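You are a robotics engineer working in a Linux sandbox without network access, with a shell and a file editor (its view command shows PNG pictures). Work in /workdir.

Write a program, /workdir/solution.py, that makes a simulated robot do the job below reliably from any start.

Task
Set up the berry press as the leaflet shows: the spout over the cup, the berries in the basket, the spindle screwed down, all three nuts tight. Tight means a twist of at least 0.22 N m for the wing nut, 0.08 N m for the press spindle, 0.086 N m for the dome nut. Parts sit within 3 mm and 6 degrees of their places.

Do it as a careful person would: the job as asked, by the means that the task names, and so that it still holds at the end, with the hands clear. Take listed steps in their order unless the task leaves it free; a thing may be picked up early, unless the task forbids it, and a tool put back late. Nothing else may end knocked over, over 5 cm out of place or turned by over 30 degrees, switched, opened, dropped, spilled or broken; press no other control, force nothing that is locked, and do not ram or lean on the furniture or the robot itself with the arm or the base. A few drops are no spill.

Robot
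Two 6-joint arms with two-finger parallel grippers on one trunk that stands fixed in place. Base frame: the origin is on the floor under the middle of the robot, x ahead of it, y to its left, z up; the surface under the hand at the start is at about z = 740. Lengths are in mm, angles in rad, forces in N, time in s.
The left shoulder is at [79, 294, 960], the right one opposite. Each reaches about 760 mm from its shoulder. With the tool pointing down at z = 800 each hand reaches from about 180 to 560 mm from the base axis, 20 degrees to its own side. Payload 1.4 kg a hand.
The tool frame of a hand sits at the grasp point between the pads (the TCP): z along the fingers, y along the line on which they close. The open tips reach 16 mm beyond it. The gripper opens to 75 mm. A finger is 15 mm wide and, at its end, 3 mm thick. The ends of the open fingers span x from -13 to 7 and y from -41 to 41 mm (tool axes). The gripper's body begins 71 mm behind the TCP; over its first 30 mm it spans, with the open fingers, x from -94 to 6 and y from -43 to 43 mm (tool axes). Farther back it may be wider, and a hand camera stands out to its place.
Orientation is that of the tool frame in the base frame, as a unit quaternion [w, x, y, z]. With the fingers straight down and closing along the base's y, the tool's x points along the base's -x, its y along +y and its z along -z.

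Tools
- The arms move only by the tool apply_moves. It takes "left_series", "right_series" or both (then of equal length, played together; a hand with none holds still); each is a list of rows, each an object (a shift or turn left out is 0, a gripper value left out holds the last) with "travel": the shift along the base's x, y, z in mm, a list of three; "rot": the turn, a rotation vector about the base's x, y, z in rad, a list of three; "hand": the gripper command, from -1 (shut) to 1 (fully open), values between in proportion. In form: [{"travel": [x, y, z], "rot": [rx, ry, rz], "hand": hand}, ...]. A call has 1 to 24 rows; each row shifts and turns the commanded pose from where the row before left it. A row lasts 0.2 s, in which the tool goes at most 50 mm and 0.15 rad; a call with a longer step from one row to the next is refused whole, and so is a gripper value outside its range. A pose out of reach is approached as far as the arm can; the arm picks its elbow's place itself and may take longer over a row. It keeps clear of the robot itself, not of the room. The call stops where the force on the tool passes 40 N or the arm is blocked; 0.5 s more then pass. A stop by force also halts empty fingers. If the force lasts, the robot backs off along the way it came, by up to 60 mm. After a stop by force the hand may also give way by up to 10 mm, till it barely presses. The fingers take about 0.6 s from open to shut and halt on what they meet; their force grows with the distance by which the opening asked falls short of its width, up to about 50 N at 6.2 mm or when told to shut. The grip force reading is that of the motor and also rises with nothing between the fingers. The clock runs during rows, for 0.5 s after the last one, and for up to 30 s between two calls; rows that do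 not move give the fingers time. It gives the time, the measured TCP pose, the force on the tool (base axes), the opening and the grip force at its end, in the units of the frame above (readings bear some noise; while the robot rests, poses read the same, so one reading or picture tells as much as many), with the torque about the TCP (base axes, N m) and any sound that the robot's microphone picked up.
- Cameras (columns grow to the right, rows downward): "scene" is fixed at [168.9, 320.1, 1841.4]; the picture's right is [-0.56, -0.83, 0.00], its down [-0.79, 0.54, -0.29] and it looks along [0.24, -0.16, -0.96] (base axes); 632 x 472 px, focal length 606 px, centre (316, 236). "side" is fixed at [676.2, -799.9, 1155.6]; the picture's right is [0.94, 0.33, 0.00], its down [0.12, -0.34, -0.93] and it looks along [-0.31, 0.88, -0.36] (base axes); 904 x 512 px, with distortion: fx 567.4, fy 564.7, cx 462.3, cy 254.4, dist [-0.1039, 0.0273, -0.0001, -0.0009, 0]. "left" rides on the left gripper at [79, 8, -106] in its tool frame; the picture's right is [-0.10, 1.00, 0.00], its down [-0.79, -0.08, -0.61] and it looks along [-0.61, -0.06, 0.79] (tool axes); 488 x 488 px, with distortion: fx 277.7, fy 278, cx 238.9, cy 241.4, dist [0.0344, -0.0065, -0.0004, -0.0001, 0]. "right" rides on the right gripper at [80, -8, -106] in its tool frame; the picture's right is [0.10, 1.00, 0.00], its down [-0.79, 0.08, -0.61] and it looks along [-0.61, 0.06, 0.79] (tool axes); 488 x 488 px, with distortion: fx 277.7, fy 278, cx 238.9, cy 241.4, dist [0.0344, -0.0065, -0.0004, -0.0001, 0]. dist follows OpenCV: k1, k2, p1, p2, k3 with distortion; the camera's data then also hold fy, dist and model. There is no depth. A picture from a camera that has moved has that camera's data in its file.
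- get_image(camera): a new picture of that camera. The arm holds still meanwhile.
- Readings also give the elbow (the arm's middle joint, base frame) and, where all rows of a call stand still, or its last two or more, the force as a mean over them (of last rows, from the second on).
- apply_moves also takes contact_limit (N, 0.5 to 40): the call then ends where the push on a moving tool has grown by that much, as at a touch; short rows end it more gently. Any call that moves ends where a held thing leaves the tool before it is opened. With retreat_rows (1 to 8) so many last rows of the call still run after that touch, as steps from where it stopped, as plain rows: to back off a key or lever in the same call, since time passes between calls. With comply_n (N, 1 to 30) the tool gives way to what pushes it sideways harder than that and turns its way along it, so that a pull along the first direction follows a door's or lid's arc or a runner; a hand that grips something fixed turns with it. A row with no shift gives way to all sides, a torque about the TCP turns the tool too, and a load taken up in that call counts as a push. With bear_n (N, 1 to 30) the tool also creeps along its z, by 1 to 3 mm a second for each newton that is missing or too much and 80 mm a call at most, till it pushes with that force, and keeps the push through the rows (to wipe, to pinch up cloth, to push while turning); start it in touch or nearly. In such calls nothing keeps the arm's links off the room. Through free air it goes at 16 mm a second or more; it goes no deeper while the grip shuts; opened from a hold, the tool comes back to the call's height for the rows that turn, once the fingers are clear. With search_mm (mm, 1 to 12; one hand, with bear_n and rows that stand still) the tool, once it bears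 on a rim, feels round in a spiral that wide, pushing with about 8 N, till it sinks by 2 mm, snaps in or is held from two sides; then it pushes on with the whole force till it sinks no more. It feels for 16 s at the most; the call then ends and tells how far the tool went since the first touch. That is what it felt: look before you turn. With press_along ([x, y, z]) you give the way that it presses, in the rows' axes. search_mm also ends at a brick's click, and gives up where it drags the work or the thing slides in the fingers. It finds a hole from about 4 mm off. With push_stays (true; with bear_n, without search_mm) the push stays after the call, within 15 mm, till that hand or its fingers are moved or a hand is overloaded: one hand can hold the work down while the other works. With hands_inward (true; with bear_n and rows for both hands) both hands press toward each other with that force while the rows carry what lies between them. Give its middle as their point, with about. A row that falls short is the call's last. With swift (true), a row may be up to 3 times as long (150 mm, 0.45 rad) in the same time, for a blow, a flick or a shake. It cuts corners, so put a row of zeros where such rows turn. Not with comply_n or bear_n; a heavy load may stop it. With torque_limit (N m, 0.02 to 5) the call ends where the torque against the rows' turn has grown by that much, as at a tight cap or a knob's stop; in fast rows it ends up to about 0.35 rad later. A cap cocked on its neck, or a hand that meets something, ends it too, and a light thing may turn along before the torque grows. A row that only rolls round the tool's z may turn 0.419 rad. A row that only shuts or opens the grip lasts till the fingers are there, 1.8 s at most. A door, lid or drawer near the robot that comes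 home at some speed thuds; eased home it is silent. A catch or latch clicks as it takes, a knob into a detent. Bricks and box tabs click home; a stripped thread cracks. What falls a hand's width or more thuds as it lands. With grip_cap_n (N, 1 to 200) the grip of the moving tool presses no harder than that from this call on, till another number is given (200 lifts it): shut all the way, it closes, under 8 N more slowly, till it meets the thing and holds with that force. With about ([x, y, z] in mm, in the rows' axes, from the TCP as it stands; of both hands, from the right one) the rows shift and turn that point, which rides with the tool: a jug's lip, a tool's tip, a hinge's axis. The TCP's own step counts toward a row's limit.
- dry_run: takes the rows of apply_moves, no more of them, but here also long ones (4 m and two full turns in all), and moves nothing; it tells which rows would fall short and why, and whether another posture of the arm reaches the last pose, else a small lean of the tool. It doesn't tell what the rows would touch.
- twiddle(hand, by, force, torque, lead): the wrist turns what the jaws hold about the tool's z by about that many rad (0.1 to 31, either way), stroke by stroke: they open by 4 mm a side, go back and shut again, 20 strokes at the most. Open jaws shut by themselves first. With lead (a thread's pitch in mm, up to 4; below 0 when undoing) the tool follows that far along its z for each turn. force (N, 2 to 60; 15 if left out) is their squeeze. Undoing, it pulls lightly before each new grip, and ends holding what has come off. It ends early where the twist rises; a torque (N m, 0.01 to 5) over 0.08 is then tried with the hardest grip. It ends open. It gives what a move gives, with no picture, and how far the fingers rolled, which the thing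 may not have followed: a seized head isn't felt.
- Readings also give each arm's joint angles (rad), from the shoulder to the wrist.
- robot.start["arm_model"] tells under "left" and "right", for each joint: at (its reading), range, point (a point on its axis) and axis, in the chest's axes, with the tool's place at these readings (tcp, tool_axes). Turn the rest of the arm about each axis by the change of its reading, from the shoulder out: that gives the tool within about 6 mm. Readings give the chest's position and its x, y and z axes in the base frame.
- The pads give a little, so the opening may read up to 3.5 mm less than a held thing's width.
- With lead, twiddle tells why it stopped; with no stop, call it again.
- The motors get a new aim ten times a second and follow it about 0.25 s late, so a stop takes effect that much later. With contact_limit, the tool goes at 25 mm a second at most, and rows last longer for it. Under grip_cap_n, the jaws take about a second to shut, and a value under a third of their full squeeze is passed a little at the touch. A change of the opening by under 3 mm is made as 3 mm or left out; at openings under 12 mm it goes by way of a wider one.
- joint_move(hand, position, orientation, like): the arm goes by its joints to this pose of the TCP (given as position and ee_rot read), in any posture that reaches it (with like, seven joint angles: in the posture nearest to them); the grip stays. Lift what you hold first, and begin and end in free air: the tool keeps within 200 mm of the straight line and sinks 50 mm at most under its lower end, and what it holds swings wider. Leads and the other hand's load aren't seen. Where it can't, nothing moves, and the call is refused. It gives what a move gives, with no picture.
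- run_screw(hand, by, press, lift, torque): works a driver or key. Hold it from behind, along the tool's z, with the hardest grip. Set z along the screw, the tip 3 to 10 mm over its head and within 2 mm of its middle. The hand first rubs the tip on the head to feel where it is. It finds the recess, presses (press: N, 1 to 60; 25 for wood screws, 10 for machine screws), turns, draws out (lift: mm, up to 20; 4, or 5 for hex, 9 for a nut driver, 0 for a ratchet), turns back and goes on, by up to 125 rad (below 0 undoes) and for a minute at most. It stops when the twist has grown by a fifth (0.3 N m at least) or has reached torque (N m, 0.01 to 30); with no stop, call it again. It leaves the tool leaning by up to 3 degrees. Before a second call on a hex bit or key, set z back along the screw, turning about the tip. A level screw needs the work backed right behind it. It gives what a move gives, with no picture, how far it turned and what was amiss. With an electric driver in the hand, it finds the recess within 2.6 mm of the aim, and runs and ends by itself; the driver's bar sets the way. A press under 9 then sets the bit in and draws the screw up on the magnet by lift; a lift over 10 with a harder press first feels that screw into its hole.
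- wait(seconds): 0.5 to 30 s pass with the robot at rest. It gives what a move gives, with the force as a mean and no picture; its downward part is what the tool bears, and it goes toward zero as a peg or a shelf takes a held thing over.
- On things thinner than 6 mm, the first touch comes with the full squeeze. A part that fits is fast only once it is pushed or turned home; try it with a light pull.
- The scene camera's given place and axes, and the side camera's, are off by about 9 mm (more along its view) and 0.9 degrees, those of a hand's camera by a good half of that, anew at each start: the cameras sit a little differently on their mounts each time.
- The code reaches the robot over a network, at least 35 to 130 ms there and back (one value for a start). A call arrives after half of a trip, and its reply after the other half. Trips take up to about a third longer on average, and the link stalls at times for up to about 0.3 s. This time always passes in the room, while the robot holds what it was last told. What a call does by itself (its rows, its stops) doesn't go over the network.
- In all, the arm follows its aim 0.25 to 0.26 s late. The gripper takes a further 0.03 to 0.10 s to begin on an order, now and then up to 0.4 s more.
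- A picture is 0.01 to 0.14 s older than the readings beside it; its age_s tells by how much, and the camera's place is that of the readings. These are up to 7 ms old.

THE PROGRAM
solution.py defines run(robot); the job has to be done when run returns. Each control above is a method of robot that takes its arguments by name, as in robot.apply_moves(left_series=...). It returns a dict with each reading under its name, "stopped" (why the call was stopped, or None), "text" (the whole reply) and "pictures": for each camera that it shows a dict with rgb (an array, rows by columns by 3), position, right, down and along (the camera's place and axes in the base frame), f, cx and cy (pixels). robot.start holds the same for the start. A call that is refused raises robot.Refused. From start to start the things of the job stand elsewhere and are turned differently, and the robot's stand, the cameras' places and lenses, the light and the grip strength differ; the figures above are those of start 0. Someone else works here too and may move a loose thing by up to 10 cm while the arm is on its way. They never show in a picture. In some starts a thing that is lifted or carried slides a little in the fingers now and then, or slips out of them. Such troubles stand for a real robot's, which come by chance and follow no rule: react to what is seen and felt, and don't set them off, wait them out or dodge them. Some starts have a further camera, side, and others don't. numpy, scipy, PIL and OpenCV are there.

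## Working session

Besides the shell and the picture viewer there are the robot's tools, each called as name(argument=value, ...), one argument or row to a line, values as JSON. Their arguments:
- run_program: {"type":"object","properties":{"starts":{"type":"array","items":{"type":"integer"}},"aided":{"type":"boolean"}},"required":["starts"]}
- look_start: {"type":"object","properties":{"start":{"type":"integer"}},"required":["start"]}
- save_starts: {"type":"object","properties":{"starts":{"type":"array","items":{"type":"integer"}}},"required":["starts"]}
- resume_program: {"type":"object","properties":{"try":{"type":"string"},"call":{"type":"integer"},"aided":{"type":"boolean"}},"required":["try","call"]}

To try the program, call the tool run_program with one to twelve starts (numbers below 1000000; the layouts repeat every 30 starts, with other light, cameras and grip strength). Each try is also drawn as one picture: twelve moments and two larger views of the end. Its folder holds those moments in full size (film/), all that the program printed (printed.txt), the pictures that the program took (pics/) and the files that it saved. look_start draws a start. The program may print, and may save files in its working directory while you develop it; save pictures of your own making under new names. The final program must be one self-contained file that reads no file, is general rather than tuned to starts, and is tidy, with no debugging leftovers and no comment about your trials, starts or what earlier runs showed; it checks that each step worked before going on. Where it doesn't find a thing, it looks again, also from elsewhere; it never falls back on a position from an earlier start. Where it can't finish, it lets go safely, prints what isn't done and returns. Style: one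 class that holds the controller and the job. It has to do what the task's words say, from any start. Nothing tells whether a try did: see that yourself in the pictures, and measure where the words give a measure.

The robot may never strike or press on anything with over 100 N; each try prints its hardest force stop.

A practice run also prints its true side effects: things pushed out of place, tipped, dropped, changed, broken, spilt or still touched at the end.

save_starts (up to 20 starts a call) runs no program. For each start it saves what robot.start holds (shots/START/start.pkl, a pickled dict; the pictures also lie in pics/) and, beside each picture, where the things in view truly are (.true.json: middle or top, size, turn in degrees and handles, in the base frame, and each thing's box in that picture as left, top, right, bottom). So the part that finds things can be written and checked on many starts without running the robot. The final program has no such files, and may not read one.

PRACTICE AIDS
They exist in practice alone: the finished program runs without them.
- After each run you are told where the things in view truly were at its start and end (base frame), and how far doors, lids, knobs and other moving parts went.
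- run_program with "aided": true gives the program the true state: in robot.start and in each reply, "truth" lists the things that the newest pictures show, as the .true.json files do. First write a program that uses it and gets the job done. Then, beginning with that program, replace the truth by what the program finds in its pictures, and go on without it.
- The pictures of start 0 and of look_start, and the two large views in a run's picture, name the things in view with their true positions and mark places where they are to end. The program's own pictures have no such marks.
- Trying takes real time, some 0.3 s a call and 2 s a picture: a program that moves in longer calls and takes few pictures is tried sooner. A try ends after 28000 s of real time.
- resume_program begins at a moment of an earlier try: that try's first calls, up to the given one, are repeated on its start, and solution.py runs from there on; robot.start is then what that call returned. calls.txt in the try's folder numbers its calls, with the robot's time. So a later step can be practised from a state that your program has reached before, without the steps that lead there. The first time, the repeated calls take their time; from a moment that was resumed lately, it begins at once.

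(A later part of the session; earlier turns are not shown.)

```bash
cd /workdir && for s in 180 181 189; do echo == $s; awk '/CHECKPOINT cup_done/,/CHECKPOINT pan_done/' runs/057_start$s/out.txt | grep -a -v "   find \|LOOK\|see .* frame" | cut -c1-150 | tail -42; done
```

```text
== 180
   see 0110 pan share 0.74 chi 0.0 [-1.37 -0.18 -0.    0.16 -0.48  0.08] 
   spout 0.06 -12.0
   see 0110 pan share 0.73 chi 0.0 [-0.6   0.61  1.02  0.07 -0.52 -0.25] 
   seen [-0.19 -0.78  0.06 -0.39  0.01  0.05]
   centre [0.08 0.45]
   spout 0.20 -3.2
   see 0113 pan share 0.69 chi 0.0 [-0.23 -0.66  0.47  0.16  0.21 -3.73] 
   askew 0.69 0.69 [-0.01  0.01  0.01  0.02  0.04 -0.03]
   SEAT pan [ 0.53 -0.45  0.47  0.26  0.   -3.74]
Trouble: the pan does not sit right
   spout 0.42 0.0
   see 0121 pan share 0.71 chi 0.0 [-0.15 -0.05  0.33  0.06  0.36 -0.32] 
   SEAT pan [ 0.53 -0.61  0.8   0.37  0.   -4.05]
PLAN pan left last lean 15 15 [ 0.31  0.86  1.23  0.77  1.39 -0.66] 487.2
   land [-0.04  0.41 -0.17]
   at grasp [ 0.04 -0.41  0.17  0.11  0.05  0.11]
   gap 3.3 [-0.63 -0.9   0.81  0.19  0.14  0.  ] [-0.3  0.1 -0.1]
   vantage 229 229 [0. 0. 0.]
   spout 0.04 -16.0
   see 0130 pan share 0.68 chi 0.0 [ 0.97 -0.66  0.19 -0.65  1.06  0.24] 
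   spout 0.03 -16.0
   see 0130 pan share 0.69 chi 0.0 [ 0.4  -0.07 -0.07 -0.8   1.12  0.05] 
   line up [-1.47  3.66  1.33  0.79 -0.92 -0.23]
   pecked [-0.09 -0.58  2.84]
   work in 0 0 [-2.38 -1.91 -1.88 -0.25  0.88 -0.11] entry 6.3 [-2.1  0.3  1. ]
   spout 0.20 2.4
   see 0133 pan share 0.52 chi 0.0 [-0.19  0.65  1.14  0.    1.94  2.77] 
   spout 0.19 2.4
   see 0133 pan share 0.63 chi 0.0 [ 0.    0.75  0.95 -0.79  1.56  1.95] 
   seen [-3.25  2.18 -0.35  0.33  1.66  2.69]
   pecked [-0.39 -1.34  1.87]
   work in 0 0 [-1.91 -0.27 -0.11  0.07  0.75  0.44] entry 6.3 [-0.4  0.7  1.4]
   spout 0.07 -10.4
   see 0138 pan share 0.62 chi 0.0 [ 0.85 -0.49  0.76 -0.74  1.19 -0.8 ] 
   spout 0.07 -11.2
   see 0138 pan share 0.62 chi 0.0 [ 0.68  0.01 -0.08 -0.58  1.33 -0.58] 
   seen [ 0.69 -2.54 -0.78 -0.59 -0.03 -3.17]
   centre [0.48 0.36]
   spout 0.33 0.0
   see 0141 pan share 0.74 chi 0.0 [-0.64 -1.05 -0.55  0.02  0.12  2.28] 
   SEAT pan [ 0.74 -0.98 -0.55  0.12  0.   -1.05]
CHECKPOINT pan_done call 141 t 519.1
== 181
   see 0082 pan share 0.60 chi 0.0 [-0.58 -1.48  1.38  1.71  0.54  0.92] 
   spout 0.13 -5.6
   see 0082 pan share 0.61 chi 0.0 [-1.17  0.98  1.67  1.94  0.68  0.97] 
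   line up [1.07 1.79 2.87 0.11 0.11 0.1 ]
   pecked [0.65 0.97 1.58]
   work in 0 0 [ 1.67 -1.99 -0.37 -0.79  0.03 -0.15] entry 6.3 [ 1.2 -0.2  3.7]
   spout 0.13 0.0
   see 0085 pan share 0.58 chi 0.0 [ 0.85 -1.36  0.26  1.41  0.35 -0.18] 
   spout 0.14 0.8
   see 0085 pan share 0.66 chi 0.0 [-1.    0.64  1.04  2.89  0.25  0.88] 
   seen [ 2.61  0.91 -1.67 -1.21 -0.19 -1.07]
   centre [-1.39  0.25]
   spout 0.30 0.0
   see 0089 pan share 0.71 chi 0.0 [ 0.89  0.49  0.88  0.13 -0.12 -3.21] 
   SEAT pan [ 0.45  0.91  0.88  0.19  0.   -4.19]
Trouble: the pan does not sit right
   spout 0.35 0.0
   see 0098 pan share 0.64 chi 0.0 [-0.84 -0.27  0.38 -0.02  0.07  0.02] 
   askew 0.64 0.64 [-0.13  0.    0.29 -0.05  0.16 -0.05]
   SEAT pan [-0.09  0.21  1.27  0.08  0.   -4.18]
PLAN pan left last lean 15 15 [-0.3   0.46  1.92  0.5   1.39 -0.61] 250.3
   land [ 0.56 -0.33  0.4 ]
   at grasp [-0.56  0.33 -0.4   0.05 -0.04 -0.13]
   gap 3.6 [-0.66 -0.16  0.11 -0.06  0.   -0.12] [1.5 0.7 0.7]
   vantage 232 232 [0. 0. 0.]
   spout 0.13 0.0
   see 0107 pan share 0.62 chi 0.0 [-0.32  0.66 -0.27 -0.9   0.44 -0.91] 
   spout 0.13 0.0
   see 0107 pan share 0.61 chi 0.0 [ 0.59  0.34 -0.14 -0.91  0.55 -0.97] 
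   line up [-1.2   1.66  2.18  0.94 -0.61  0.97]
   pecked [ 0.08 -0.37  2.2 ]
   work in 0 0 [-0.85 -2.12  0.29 -0.41  0.32  0.28] entry 6.3 [2.8 2.5 0.2]
   spout 0.32 0.0
   see 0110 pan share 0.63 chi 0.0 [ 0.4   0.39  0.15 -1.6  -0.07 -0.29] 
   spout 0.32 0.0
   see 0110 pan share 0.63 chi 0.0 [ 0.36  0.14  0.08 -1.85  0.07 -0.66] 
   seen [-0.94 -0.86 -0.07 -0.99 -0.23  1.06]
   centre [-0.    0.75]
   spout 0.42 0.0
   see 0114 pan share 0.71 chi 0.0 [-0.15 -0.67  0.14  0.09 -0.01 -0.38] 
   SEAT pan [ 0.26 -0.64  0.15  0.09  0.    0.63]
CHECKPOINT pan_done call 114 t 273.6
== 189
   pecked [ 1.75 -0.09  2.04]
   work in 0 0 [ 1.8   0.88 -0.64  0.77  0.11 -0.09] entry 6.3 [-0.8  1.1  2.7]
   spout 0.06 18.4
   see 0093 pan share 0.70 chi 0.0 [ 0.16  3.5   0.05 -1.38 -0.01 -0.01] 
   spout 0.06 18.4
   see 0093 pan share 0.69 chi 0.0 [-0.95  0.13  0.85 -1.49 -0.27 -0.  ] 
   seen [ 1.53  0.42 -0.67 -0.32 -0.44 -0.04]
   centre [-0.84 -0.13]
   spout 0.18 16.8
   see 0097 pan share 0.67 chi 0.0 [ 1.18  0.09  0.23 -0.05  0.18 16.27] 
   askew 0.67 0.67 [ 0.03 -0.   -0.06 -0.02 -0.04 -0.05]
   SEAT pan [-1.16 -0.23  0.23  0.1   0.   16.2 ]
Trouble: the pan does not sit right
   spout 0.42 -13.6
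   see 0105 pan share 0.72 chi 0.0 [ -0.03  -0.27   0.06  -0.23  -0.1  -11.89] 
   SEAT pan [-1.16  0.04  0.29  0.23  0.    4.31]
PLAN pan left last lean 25 25 [0.65 0.85 1.28 0.65 1.8  0.52] 258.3
   land [0.8  0.24 1.98]
   at grasp [-0.8  -0.24 -1.98  0.02  0.13  0.1 ]
   !! call 109 apply_moves stopped: stopped in row 2 (left hand): the force on the tool passed its limit at 40 N (the readings are from after the stop
   gap 4.3 [ 0.43  1.25  2.84  0.12 -0.34  0.13] [-0.2 -0.6 -0.4]
   vantage 130 130 [0. 0. 0.]
   spout 0.11 -11.2
   see 0115 pan share 0.40 chi 0.0 [ 1.66 -0.65  1.23  0.15 -0.9  -0.01] 
   spout 0.09 -9.6
   see 0115 pan share 0.49 chi 0.0 [-1.55  0.25  0.77  1.26  0.58 -0.11] 
   line up [-0.95 -1.84  2.94 -1.06  0.59 -0.07]
   pecked [0.92 1.06 1.6 ]
   work in 0 0 [-0.39  0.47 -1.92  0.18  0.04 -0.03] entry 6.3 [0.5 1.1 1.3]
   spout 0.16 -14.4
   see 0118 pan share 0.39 chi 0.0 [ 1.78 -0.74  1.89  0.54 -0.87 -0.16] 
   spout 0.15 -11.2
   see 0118 pan share 0.51 chi 0.0 [-1.02  0.29  0.74  1.77  0.95 -0.01] 
   seen [ 0.09  0.2  -0.75  0.46  0.01 -0.29]
   centre [-0.16 -0.17]
   spout 0.09 -17.6
   see 0121 pan share 0.62 chi 0.0 [-0.85  0.48  0.15 -0.08  0.27  0.41] 
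   askew 0.62 0.63 [-0.21  0.02  0.19  0.02  0.1   0.72]
   spout 0.42 0.0
   see 0123 pan share 0.72 chi 0.0 [-0.77  0.27  0.02 -0.15 -0.06  1.13] 
   SEAT pan [ 0.8  -0.18  0.03  0.16  0.    1.02]
CHECKPOINT pan_done call 123 t 286.9
```

```bash
cd /workdir && wc -l src/*.py && ls runs | tail -20
```

```text
   244 src/p1_geometry.py
   242 src/p2_models.py
   315 src/p3_vision.py
   159 src/p4_arm.py
   316 src/p5_control.py
   263 src/p6_plan.py
   331 src/p7_handle.py
   129 src/p8_screw.py
   136 src/p9_drag.py
   196 src/pa_survey.py
   127 src/pb_job.py
  2458 total
054_start176
054_start177
054_start178
055_start16
055_start19
055_start27
055_start3
056_start3
057_start179
057_start180
057_start181
057_start182
057_start183
057_start184
057_start185
057_start186
057_start187
057_start188
057_start189
057_start190
```

```bash
cd /workdir && cat src/pb_job.py
```

```text
    # ------------------------------------------------------------ the steps

    def arrange(self, part):
        """Moves the frame if a part's step needs it. The yoke covers the posts, so its step is the last chance."""
        last = part.name == "yoke"
        for each in self.standing() if last else [part]:
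            if each.grips and each.seat is None and self.take_cost(each) > AWKWARD:
                self.move_frame(partial(self.crowding, each))
        if last or min(costs.min() for costs, _ in self.end_holds(part).values()) > 3.4:
            self.move_frame(self.overreach)

    def insert(self, part):
        """Brings a part to its place in the frame, and leaves it there; one with a thread has then taken on it."""
        if "yoke" in self.parts:
            self.arrange(part)
        leg = self.bring(part, partial(self.end_holds, part))
        arm, yaw = leg.arm, yaw_of(inv(self.pose_of(self.frame)) @ leg.tool @ inv(leg.grasp))
        self.work_in(arm, self.room_to_catch(arm, yaw) if part.kind in THREADS else yaw)
        if part.kind in STACK:
            self.centre(arm)
        self.leave(arm, part.step.release if part.kind in THREADS else 0)
        return arm

    def leave(self, arm, height):
        """Lets go of the load, which is to stay this high over its seat."""
        part = arm.load
        yaw = yaw_of(inv(self.pose_of(self.frame)) @ self.pose_of(part))
        part.seat, part.caught = self.seat_for(part) @ pose(rot_z(yaw), height * UP), part.kind in THREADS
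        self.let_go(arm, 14 if part.caught else 9, 40)

    def recover(self, part):
        """Looks for what is lost; for the part of this step first on its seat, if it was last near that."""
        if part.trust < FOUND and part.spot is not None and self.frame.trust >= FOUND:
            seat = self.seat_for(part) @ pose(p=part.step.release * UP * (part.kind in THREADS))
            if norm(part.spot[:2] - (self.pose_of(self.frame) @ seat)[:2, 3]) < 25:
                part.spot, part.seat = None, seat
        if part.seat is not None and (part.caught or part.trust < FOUND):
            try:
                self.inspect(part)
            except Trouble as trouble:
                print("Trouble:", trouble)
        loose = [each for each in self.parts.values() if each.seat is None and each.name != "leaflet"]
        lost = {each.kind for each in loose if each.trust < FOUND}
        if lost:
            self.find_again([each for each in loose if each.kind in lost])

    def mount(self, part):
        """Does the leaflet's step for one part, and checks it."""
        if part.tilt and part.trust >= FOUND:
            self.stand_up(part)
        for thing in (self.frame, part):
            if thing.trust < FOUND or thing.tilt:
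                raise Trouble("the %s is not found standing" % thing.name)
        if part.kind in THREADS:
            if not part.caught:
                self.insert(part)
            self.screw_down(part)
        elif part.seat is None or not self.sits_right(part):
            if not self.sits_right(part, self.insert(part)):
                raise Trouble("the %s does not sit right" % part.name)
        part.seat[2, 3] = self.seat_for(part)[2, 3]
        if part.name == "yoke":
            self.frame.solids = self.frame.solids + yoke_solids(SHOULDER)
            del self.parts["yoke"]

    def free_hand(self, arm):
        """After trouble, gets a hand clear of the work, and puts down what it still holds."""
        arm.command = arm.forward(arm.q)
        self.resync(arm)
        part = arm.load
        if part:
            self.fingers(arm, 0, arm.grip.squeeze)
            if arm.gap < 0.35 * arm.grip.width:
                self.lose(part)
        if not arm.load:
            self.fingers(arm, min(arm.gap + 16, 75))
            return self.rise(arm, 30)
        miss = (inv(self.pose_of(self.frame) @ self.seat_for(part)) @ self.pose_of(part))[:3, 3]
        if norm(miss[:2]) < 15 and miss[2] < part.step.entry + 5:
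            if self.stays_put(arm):
                return self.leave(arm, miss[2])
            self.rise(arm, part.step.entry + 10 - miss[2])
        self.set_down(arm)

    def persist(self, step, *parts):
        """Tries a step again after trouble, with the hands freed and whatever is lost sought anew."""
        for arm in self.arms:
            arm.tried = []
        for attempt in range(TRIES):
            try:
                if attempt:
                    for arm in self.arms:
                        self.free_hand(arm)
                    for part in parts:
                        self.recover(part)
                return step(*parts)
            except (Trouble, self.robot.Refused) as trouble:
                print("Trouble:", trouble)
        raise Trouble("%d tries failed" % TRIES)

    def withdraw(self):
        """Leaves both hands empty and clear of the work."""
        for arm in self.arms:
            self.free_hand(arm)
        for arm in self.arms:
            self.park(arm)

    def work(self):
        to_do = list(STEPS)
        try:
            self.persist(self.survey)
            while to_do:
                self.persist(self.mount, self.parts[to_do[0]])
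                dbg("DONE", to_do[0], self)
                del to_do[0]
            print("The press is set up.")
        except Trouble as trouble:
            print("Not done: %s (%s)." % (", ".join(to_do), trouble))
        try:
            self.persist(self.withdraw)
        except Trouble:
            print("The hands could not be withdrawn.")


def run(robot):
    BerryPress(robot).work()
```

```bash
cd /workdir && cat src/p6_plan.py
```

```text
    # ------------------------------------------------------------ keeping clear

    def clearance(self, balls, but=(), extra=()):
        """How far each ball (x, y, z, r) is from the table, the things on it and the walls that may border it."""
        points, radii = balls[:, :3], balls[:, 3]
        beyond = np.abs(points) - STAND
        stand = norm(np.maximum(beyond, 0), axis=1) + np.minimum(beyond.max(1), 0) - 12
        x, y, z = apply(inv(self.table), points).T
        gaps = np.minimum(np.min([z, stand, TABLE_HALF[0] - x, TABLE_HALF[1] - y, TABLE_HALF[1] + 110 + y], 0) - radii, 60)
        for part, T in [(part, self.pose_of(part)) for part in self.standing(but)] + list(extra):
            near = norm(points - T[:3, 3], axis=1) - radii < part.size + 40
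            if near.any():
                local = apply(inv(T), points[near])
                distances = np.min([solid.distance(local) for solid in part.solids], 0) - 10 * (part.kind == "leaflet")
                gaps[near] = np.minimum(gaps[near], distances - radii[near])
        return gaps

    def room(self, arm, path, gap, but=(), load=True):
        """For each reading of a path, how far the arm, its hand and its load are from anything."""
        hand = hand_balls(gap)
        if arm.load and load:
            cloud = apply(arm.load_pose, arm.load.cloud)
            hand = np.vstack([hand, np.column_stack([cloud, np.ones(len(cloud))])])
        balls = []
        for q in path:
            T, links = arm.chain(q + arm.error(q))
            balls.append(np.vstack([moved_balls(T, hand), links]))
        return self.clearance(np.vstack(balls), but).reshape(len(path), -1).min(1)

    @staticmethod
    def raised(arm, T, z, slack=0.15):
        """Readings with the tool at height z above T, leant out or drawn back as far as it takes to keep this slack."""
        T = shifted(T, (z - T[2, 3]) * UP)
        outward, aside, _ = rot_z(arm.bearing(T[:3, 3])).T
        choices = np.array(list(product(range(0, 50, 3), range(0, 200, 15))))
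        poses = np.array([shifted(turned(T, T[:3, 3], -aside * lean * DEG), -back * outward) for lean, back in choices])
        return arm.solve(poses[np.argmax(np.minimum(arm.slack(poses), slack) - choices @ (3, 1) / 1000)])

    @staticmethod
    def room_wanted(room, way):
        """The room that a path should have after this much way from an end at which it has this room."""
        return np.minimum(18, min(room, 0.7 * room) - 1 + 0.2 * way)

    def way_up(self, arm, T, gap):
        """The drift to the side, for each mm of height, with which the hand best gets clear of the pose T."""
        heights, options = np.arange(0, 141, 10), []
        for drift in [0, *(0.45 * rot_z(k * PI / 4)[:, 0] for k in range(8))]:
            path = [arm.solve(T), *(self.raised(arm, shifted(T, h * drift), T[2, 3] + h) for h in heights[1:])]
            room = self.room(arm, path, gap)
            options.append(((room - self.room_wanted(room[0], heights))[1:].min(), drift))
            if options[0][0] > 0:
                break
        return max(options, key=lambda option: option[0])[1]

    def route(self, arm, goal, gap):
        """Corner readings of a way to the pose goal (up, across and down again), and whether it is a narrow one."""
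        start = arm.tool()
        hang = 16 if arm.load is None else max(16, *(start[2, 3] - apply(start @ arm.load_pose, arm.load.cloud)[:, 2]))
        low, top = TABLE + 85 + hang, max(start[2, 3], goal[2, 3])
        near = norm(offset(goal, start)[:3]) < 70
        heights = [*np.arange(max(low, top), max(top + 90, TABLE + 250 + hang), 20), *np.arange(low - 15, top, -15)]
        ends, best = [(T, self.way_up(arm, T, gap)) for T in (start, goal)], (-15, None)
        for z in [0] * bool(near) + heights:
            up, down = ([self.raised(arm, shifted(T, min(h - T[2, 3], 140) * drift), h) for h in np.arange(z, T[2, 3] + 8, -30)]
                        for T, drift in ends)
            corners = np.array([arm.q, *up[::-1], *down, arm.solve(goal)])
            path, way = self.resample(arm, corners, 10, 0.1)
            room = self.room(arm, path, gap)
            spare = (room - np.minimum(self.room_wanted(room[0], way), self.room_wanted(room[-1], way[-1] - way))).min()
            if spare >= 0:
                return corners, False
            best = max(best, (spare, corners), key=lambda item: item[0])
        if best[1] is None:
            raise Trouble("no clear way for the %s arm" % arm.name)
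        return best[1], True

    @staticmethod
    def resample(arm, corners, mm, rad, ease=False):
        """Readings along the corners, at most so far apart, and the way in mm to each."""
        points = np.array([arm.forward(q)[:3, 3] for q in corners])
        turns = np.abs(np.diff(corners, axis=0)) * (2.2, 2.2, 2, 1.3, 1.3, 1)
        marks = np.append(0, np.cumsum(np.maximum(norm(np.diff(points, axis=0), axis=1) / mm, turns.max(1) / rad) + 1e-6))
        n = int(marks[-1]) + 1
        ticks = np.arange(n + 1.0)
        if ease:
            ticks = np.unique(np.clip([0.35, *np.arange(1, n - 0.9), n - 0.9, n - 0.4, n - 0.12, n], 0.35, n))
        ticks *= marks[-1] / n
        return np.stack([np.interp(ticks, marks, joint) for joint in corners.T], 1), ticks * mm

    def travel(self, arm, goal, gap=None):
        """Takes the tool to the pose goal on a clear way, and sets the opening once it is under way."""
        for _ in range(3):
            if self.reply[arm.name + "_joint angles"][3] < JOINT_LOW[2]:
                dbg("   UNLOCK", self.reply[arm.name + "_joint angles"])
                arm.command = arm.forward(self.raised(arm, arm.tool(), arm.tool()[2, 3] + 50))
                self.resync(arm)
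            corners, narrow = self.route(arm, goal, max(gap or 0, arm.gap))
            slowly = arm.load or narrow or straightness(corners).max() > 0.17
            path = list(self.resample(arm, corners, *((18, 0.15) if slowly else (42, 0.3)), ease=True)[0])
            gaps = [gap if q is path[-1] or norm(offset(arm.tool(q), arm.tool())[:3]) > 50 else None for q in path]
            stopped = self.send(arm, self.commands(arm, path), gaps, swift=True)
            if stopped and stopped != SHORT:
                reached = norm(np.array(path) - arm.q, axis=1).argmin()
                self.resync(arm)
                self.send(arm, self.commands(arm, path[max(reached - 2, 0):reached][::-1]))
                raise Trouble("the %s arm was stopped: %s" % (arm.name, stopped))
            there = norm(offset(arm.tool(), goal) * (1, 1, 1, 200, 200, 200)) < 22
            if not there:
                dbg("   fell short", show(offset(arm.tool(), goal)), arm.q)
                arm.command = arm.forward(arm.q)
            if arm.calls > 5 or not there:
                self.resync(arm)
            if there:
                return
        raise Trouble("the %s arm fell short" % arm.name)

    def home(self, arm):
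        """Where a hand waits: high, drawn in, and as far to its side as the walls allow."""
        for heading in np.arange(50, 0, -12) * DEG * arm.side:
            T = pose(aim(heading, 5 * DEG), arm.base + rot_z(heading) @ (215, 0, 35))
            if self.room(arm, [arm.solve(T)], 75).min() > 35:
                break
        return T

    def park(self, arm):
        if norm(offset(arm.tool(), self.home(arm))[:3]) > 30:
            self.travel(arm, self.home(arm))

    def make_way(self, arm):
        """Parks the other arm."""
        self.park(self.right if arm is self.left else self.left)

    # ------------------------------------------------------------ choosing holds

    @staticmethod
    def hold_costs(arm, grip, poses, rise):
        """The cost of each hold (grasp, turn) on a part at these poses; infinite where it is out of reach."""
        tools = np.asarray(poses)[..., None, None, :, :] @ grip.grasps
        both = np.array([tools, shifted(tools, rise * UP)])
        slack, q = arm.slack(both).min(0), arm.solve(both)
        lowest = (tools[..., 2, :3] @ BODY[:, :3].T + tools[..., 2, 3:] - BODY[:, 3]).min(-1)
        lean = np.arctan2(-tools[..., 2, 0], -tools[..., 2, 2])
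        able = (slack > 0.03) & (np.abs(tools[..., 2, 1]) < 0.15) & (lowest > TABLE + 1.5) & (np.abs(lean) < 72 * DEG)
        cost = ((lean / DEG - 8) / 30) ** 2 + (np.maximum(lean / DEG - 59, 0) / 2.5) ** 2
        cost += 0.15 / np.maximum(slack, 0.03) + 0.1 * q[0, ..., 5] ** 2 + 100 * straightness(q).max(0) ** 2
        return np.where(able, cost + grip.strains[:, None] + arm.wariness(tools), np.inf)

    def clear_hold(self, arm, part, T, grasps, costs, rise, gap):
        """The cheapest of the grasps that touches nothing else, as (cost, tool pose), or None."""
        best = None
        for turn in np.argsort(costs):
            if not np.isfinite(costs[turn]) or best and costs[turn] > best[0]:
                break
            tool = T @ grasps[turn]
            balls = np.vstack([moved_balls(tool, hand_balls(gap)), arm.chain(arm.inverse(tool))[1]])
            balls = np.vstack([balls + (0, 0, z, 0) for z in np.linspace(0, rise, int(rise / 25) + 2)])
            high = balls[:, 2] - balls[:, 3] > tool[2, 3] - 4
            gaps = self.clearance(balls, [part])
            if gaps.min() > -1.5 and gaps[high].min() > 3:
                sight = np.linspace((0, 0, 0, 6), (*arm.mount[:3, 3], 6), 16)[3:]
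                blind = self.clearance(moved_balls(shifted(tool, (rise - 15) * UP), sight), [part]).min() < 0
                option = costs[turn] + 12 / min(gaps[high].min(), 24) + 2.5 * blind, tool
                best = option if best is None or option[0] < best[0] else best
        return best

    def clear_holds(self, arm, part, grip, poses, rise, gap, turn=0):
        """For each grasp its least cost at any of the poses, and the (part's pose, tool's pose) of that.

        The arm has to be able to give the part this turn, too.
        """
        costs = self.hold_costs(arm, grip, poses, rise)
        if turn:
            costs = np.maximum(costs, self.hold_costs(arm, grip, poses @ pose(rot_z(turn)), rise))
        least, holds = np.full(len(grip.grasps), np.inf), {}
        for k, grasps in enumerate(grip.grasps):
            for i in np.argsort(costs[:, k].min(1)):
                if costs[i, k].min() < least[k]:
                    option = self.clear_hold(arm, part, poses[i], grasps, costs[i, k], rise, gap)
                    if option and option[0] < least[k]:
                        least[k], holds[k] = option[0], (poses[i], option[1])
        return least, holds

    def take_cost(self, part):
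        """The least cost at which any hand gets at a part as it lies; infinite if none does."""
        return min((self.clear_holds(arm, part, grip, [self.pose_of(part)], part.lift(grip), grip.open)[0].min()
                    for grip in part.grips for arm in self.arms), default=np.inf)

    def free_spots(self, part, keep_out=()):
        """Poses at which a part may be put down on the table, and a cost for each."""
        grid = np.array([(x, y) for x in range(200, 640, 30) for y in range(-480, 481, 30)], float)
        taken = [other.footprint(self.pose_of(other)) for other in self.standing([part])] + list(keep_out)
        here, poses, costs = self.pose_of(part)[:2, 3], [], []
        for yaw in np.arange(-PI, PI - 1e-6, 30 * DEG * part.yaws) / part.yaws:
            rim = part.footprint(pose(rot_z(yaw)) @ part.rest)
            points = grid[:, None] + np.vstack([rim, rim.mean(0)])
            free = np.min([outside(outline, points).min(1) for outline in taken], 0)
            for i in np.flatnonzero((free > 18) & (outside(self.area, points).max(1) < -5)):
                poses.append(flat(*grid[i], yaw) @ part.rest)
                costs.append(60 / min(free[i], 70) + norm(grid[i] - here) / 400)
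        some = np.argsort(costs)[::len(costs) * part.grip.grasps[..., 0, 0].size // 150000 + 1]
        return np.array(poses)[some], np.array(costs)[some]

    def plan_relay(self, part, grip, takes, ends, spots, spot_costs):
        """The cheapest way to an end over spots on the table, for a part that is first taken with this grip.

        takes and ends are costs for each arm and grasp. A hold is checked for room once it's on the cheapest way.
        Returns the cost, the first hold as (arm, spot, grasp) and its tool pose, or None.
        """
        turns = {each: np.array([self.hold_costs(arm, each, spots, part.lift(each)) for arm in self.arms])
                 for each in {grip, part.grip}}
        costs, tools = {each: turns[each].min(3) for each in turns}, {}
        for _ in range(1500):
            onward = ends
            for _ in range(3):
                rest = (costs[part.grip] + onward[:, None]).min((0, 2)) + spot_costs + RELAY_COST
                onward = np.minimum(ends, (costs[part.grip] + rest[:, None]).min(1))
            totals = takes[:, None] + costs[grip] + rest[:, None]
            if not np.isfinite(totals.min()):
                break
            i, spot, k = first = np.unravel_index(totals.argmin(), totals.shape)
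            way = [(grip, *first)]
            for _ in range(3):
                i, k = np.unravel_index((costs[part.grip][:, spot] + onward).argmin(), onward.shape)
                way.append((part.grip, i, spot, k))
                if onward[i, k] == ends[i, k]:
                    break
                spot = (costs[part.grip][i, :, k] + rest).argmin()
                way.append((part.grip, i, spot, k))
            if tools.keys() >= set(way):
                dbg("   relay", len(way), totals.min())
                return totals.min(), first, tools[way[0]]
            for each, i, spot, k in set(way) - tools.keys():
                cost, tools[each, i, spot, k] = self.clear_hold(self.arms[i], part, spots[spot], each.grasps[k], turns[each][i, spot, k],
                                                                part.lift(each), each.open) or (np.inf, None)
                costs[each][i, spot, k] = max(costs[each][i, spot, k], cost - 1.5)
        dbg("   no relay")
        return None

    def plan_carry(self, part, ends, keep_out=()):
        """The first leg of the cheapest way to an end, by way of the table where need be.

        ends gives for each arm the cost and the hold of each grasp at the end of the way.
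        """
        here, legs, spots = self.pose_of(part), [], None
        for grip in part.grips:
            takes = {arm: self.clear_holds(arm, part, grip, [here], part.lift(grip), grip.open) for arm in self.arms}
            take_costs, end_costs = (np.array([holds[arm][0] for arm in self.arms]) for holds in (takes, ends))
            if grip is part.grip:
                legs += [Leg(takes[arm][0][k] + ends[arm][0][k], arm, grip, inv(here) @ takes[arm][1][k][1], *ends[arm][1][k], True)
                         for arm in self.arms for k in takes[arm][1] if k in ends[arm][1]]
                if any(leg.cost < RELAY_COST for leg in legs):
                    break
                spots = self.free_spots(part, keep_out)
            relay = self.plan_relay(part, grip, take_costs + 2 * (grip is not part.grip), end_costs, *spots)
            if relay:
                cost, (i, spot, k), tool = relay
                legs.append(Leg(cost, self.arms[i], grip, inv(here) @ takes[self.arms[i]][1][k][1], spots[0][spot], tool, False))
            if legs and grip is part.grip and take_costs.min() < AWKWARD:
                break
        if not legs:
            raise Trouble("no hand can carry the " + part.name)
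        return min(legs, key=lambda leg: leg.cost)
```

```bash
cd /workdir && cat src/p9_drag.py
```

```text
    # ------------------------------------------------------------ moving the frame

    @staticmethod
    def beam_points(spots):
        """The posts and the press axis of a frame at each of these spots, as complex numbers."""
        return (spots[..., :2] @ (1, 1j))[..., None] + np.exp(1j * spots[..., 2:]) * (-POST_X, 0, POST_X)

    def overreach(self, spots):
        """How far a frame at each of these spots stands beyond where the hands can screw on it."""
        distances = np.min([np.abs(self.beam_points(spots) - complex(*arm.base[:2])) for arm in self.arms], 0)
        return (distances - (437, 475, 437)).max(-1)

    def crowding(self, part, spots):
        """How much too near a frame at each of these spots stands to a part, or to the nearer arm's way there."""
        here = complex(*part.spot[:2])
        base = min((complex(*arm.base[:2]) for arm in self.arms), key=lambda base: abs(here - base))
        points = (self.beam_points(spots) - here) * abs(base - here) / (base - here)
        aside = np.abs(points - np.clip(points.real, 0, max(abs(base - here) - 330, 0)))
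        return np.maximum(135 - np.abs(points), 75 - aside).max(-1)

    @staticmethod
    def towed(spot, post, heading, length):
        """The spots of a frame whose post at this x is drawn so far this way: it follows like a trailer."""
        hitch = np.array([post, 15.0])
        bend = wrap(spot[2] + np.arctan2(hitch[1], hitch[0]) - heading)
        yaw = spot[2] - bend + 2 * np.arctan(np.tan(bend / 2) * np.exp(-length / 170))
        x = spot[0] + post * (np.cos(spot[2]) - np.cos(yaw)) + length * np.cos(heading)
        y = spot[1] + post * (np.sin(spot[2]) - np.sin(yaw)) + length * np.sin(heading)
        return np.where(np.abs(bend)[..., None] < 115 * DEG, np.stack([x, y, yaw], -1), np.nan)

    @staticmethod
    def post_hold(arm, point):
        return pinch(np.array([point[0], point[1], TABLE + 108]), arm.bearing(point), 40 * DEG, 9)

    def plan_pulls(self, measure):
        """The cheapest series of pulls that makes a measure of the frame's spot negative, and the parts in its way."""
        loose = [part for part in self.standing([self.frame]) if part.seat is None]
        outlines = [part.footprint(self.pose_of(part)) for part in loose]
        rims, firsts = np.vstack(outlines) @ (1, 1j), np.cumsum([0, *map(len, outlines[:-1])])
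        efforts = np.array([self.take_cost(part) for part in loose])
        prices = np.clip(efforts - 3, 3, 1e3)
        plate, feet = np.array(BASE_PLATE), np.array([80, -80, 40j, -55j])
        headings, lengths = np.meshgrid(np.arange(0, 2 * PI, 12 * DEG), np.arange(0, 261, 20.0), indexing="ij")
        beam, best = [(0.0, self.frame.spot, np.zeros(len(loose), bool), [])], (np.inf,)
        for _ in range(3):
            options = []
            for (cost, spot, cleared, pulls), post in product(beam, (-POST_X, POST_X)):
                spots = self.towed(spot, post, headings, lengths)
                middle, turn = spots[..., :2] @ (1, 1j), np.exp(1j * spots[..., 2])
                gaps = np.minimum.reduceat(outside(plate, planar((rims - middle[..., None]) * turn[..., None].conj())), firsts, -1)
                struck = cleared | np.logical_or.accumulate(gaps < np.minimum(gaps[:, :1] - 2, 8 + lengths[..., None] / 10), 1)
                brink = outside(self.area, planar(middle[..., None] + turn[..., None] * feet)).max(-1)
                rear = (middle[..., None] + turn[..., None] * (plate @ (1, 1j))).real.min(-1) - STAND[0]
                able = (brink < np.maximum(brink[:, :1], -2)) & (rear > np.minimum(rear[:, :1] - 1, 45))
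                able[:, 0] = True
                shortfall = measure(spots)
                costs = cost + 1.5 + lengths / 80 + (struck & ~cleared) @ prices
                for arm in self.arms:
                    way = np.abs(middle + turn * post - complex(*arm.base[:2]))
                    within = np.logical_and.accumulate(able & (way > 260) & (way < 615), 1) & (lengths > 30)
                    hopes = np.where(within, costs + np.maximum(shortfall + 25, 0) / 12, np.inf)
                    for i, k in enumerate(hopes.argmin(1)):
                        pull = Pull(arm, post, headings[i, k], lengths[i, k], spots[i, :k + 1])
                        options.append((hopes[i, k], shortfall[i, k], costs[i, k], spots[i, k], struck[i, k], pulls + [pull]))
            beam = []
            for hope, shortfall, *state in sorted(options, key=lambda option: option[0]):
                if hope > 500 or len(beam) == 25:
                    break
                if self.can_pull(state[3][-1]):
                    beam.append(state)
                    if shortfall < -8 and hope < best[0]:
                        best = hope, state[3], [part for part, hit in zip(loose, state[2]) if hit]
        if len(best) == 1:
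            return [], []
        spot, self.frame.spot = self.frame.spot, best[1][-1].spots[-1]
        blocked = [part for part, effort in zip(loose, efforts) if self.take_cost(part) > max(effort + 1, AWKWARD)]
        self.frame.spot = spot
        return best[1], best[2] + blocked

    def can_pull(self, pull):
        """Whether the hand and the arm have room at both ends of a pull, and for the commands that run ahead of it."""
        for spot in pull.spots[[0, -1]]:
            frame = flat(*spot)
            tool = self.post_hold(pull.arm, apply(frame, (pull.post, 0, 0)))
            seated = [part for part in self.standing() if part.seat is not None]
            extra = [(self.frame, frame)] + [(part, frame @ part.seat) for part in seated]
            balls = np.vstack([moved_balls(tool, hand_balls(40)), pull.arm.chain(pull.arm.solve(tool))[1]])
            if pull.arm.slack(tool) < 0.05 or self.clearance(balls, [self.frame, *seated], extra).min() < 4:
                return False
        return (ROBOT.distance(balls[:, :3] + 70 * rot_z(pull.heading)[:, 0]) > balls[:, 3]).all()

    def draw(self, pull):
        """Takes the frame by a post, eases its weight and draws it along."""
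        arm, way, length = pull.arm, rot_z(pull.heading)[:, 0], min(pull.length, 140)
        self.visit_press(arm, shifted(self.post_hold(arm, apply(self.pose_of(self.frame), (pull.post, 0, 0))), 50 * UP), 44)
        post = apply(self.look_at_press(arm)[1], (pull.post, 0, 0))
        start = self.post_hold(arm, post)
        self.land(arm, start, self.straight(arm, arm.tool(), shifted(start, 14 * UP), 15), 4)
        self.fingers(arm, 0)
        force, done, stopped = 10 * UP, 0.0, None
        while not stopped and 9 < arm.gap < 18 and done < length - 6 and norm(force[:2]) < 24:
            goal = self.post_hold(arm, post + min(done + 15, length + 4) * way)
            stopped = self.lean_on(arm, arm.solve(goal), force)
            miss = offset(goal, arm.tool())[:3] * (1, 1, 0)
            force = force + 0.12 * miss + 0.18 * (miss @ way) * way
            done = offset(self.post_hold(arm, post + done * way), arm.tool())[:3] @ -way + done
            dbg("   draw %.0f" % done, force, miss, self.force(arm))
        for _ in range(2):
            self.lean_on(arm, arm.q, 0)
        self.fingers(arm, 44)
        self.frame.spot = self.towed(self.frame.spot, pull.post, pull.heading, done)
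        self.unsettle(self.frame, 12, 0.15)
        self.rise(arm, 50)
        self.look_at_press(arm)
        if done < 15:
            raise Trouble("the frame does not follow")

    def lean_on(self, arm, q, force):
        """Eases the commands over to those that hold the readings q with this force. Returns why it stopped, if it did."""
        return self.send(arm, np.linspace(arm.inverse(arm.command), q + arm.push(q, force), 4)[1:])

    def move_frame(self, measure):
        """Draws the frame till a measure of its spot is negative, if there is a way; what lies in that is set aside."""
        for _ in range(16):
            pulls, in_way = self.plan_pulls(measure) if measure(self.frame.spot) > 0 else ([], [])
            if not pulls:
                return
            dbg("PULLS", self.frame.spot, [(p.arm.name, p.post, round(p.heading / DEG), p.length) for p in pulls], [p.name for p in in_way])
            if in_way:
                rim = self.frame.footprint(pose()) * 1.3 @ (1, 1j)
                self.set_aside(in_way[0], [planar(pull.spots[:, :2] @ [[1], [1j]] + np.exp(1j * pull.spots[:, 2:]) * rim).reshape(-1, 2)
                                           for pull in pulls])
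            else:
                self.draw(pulls[0])
        raise Trouble("the frame does not get where it is needed")
```

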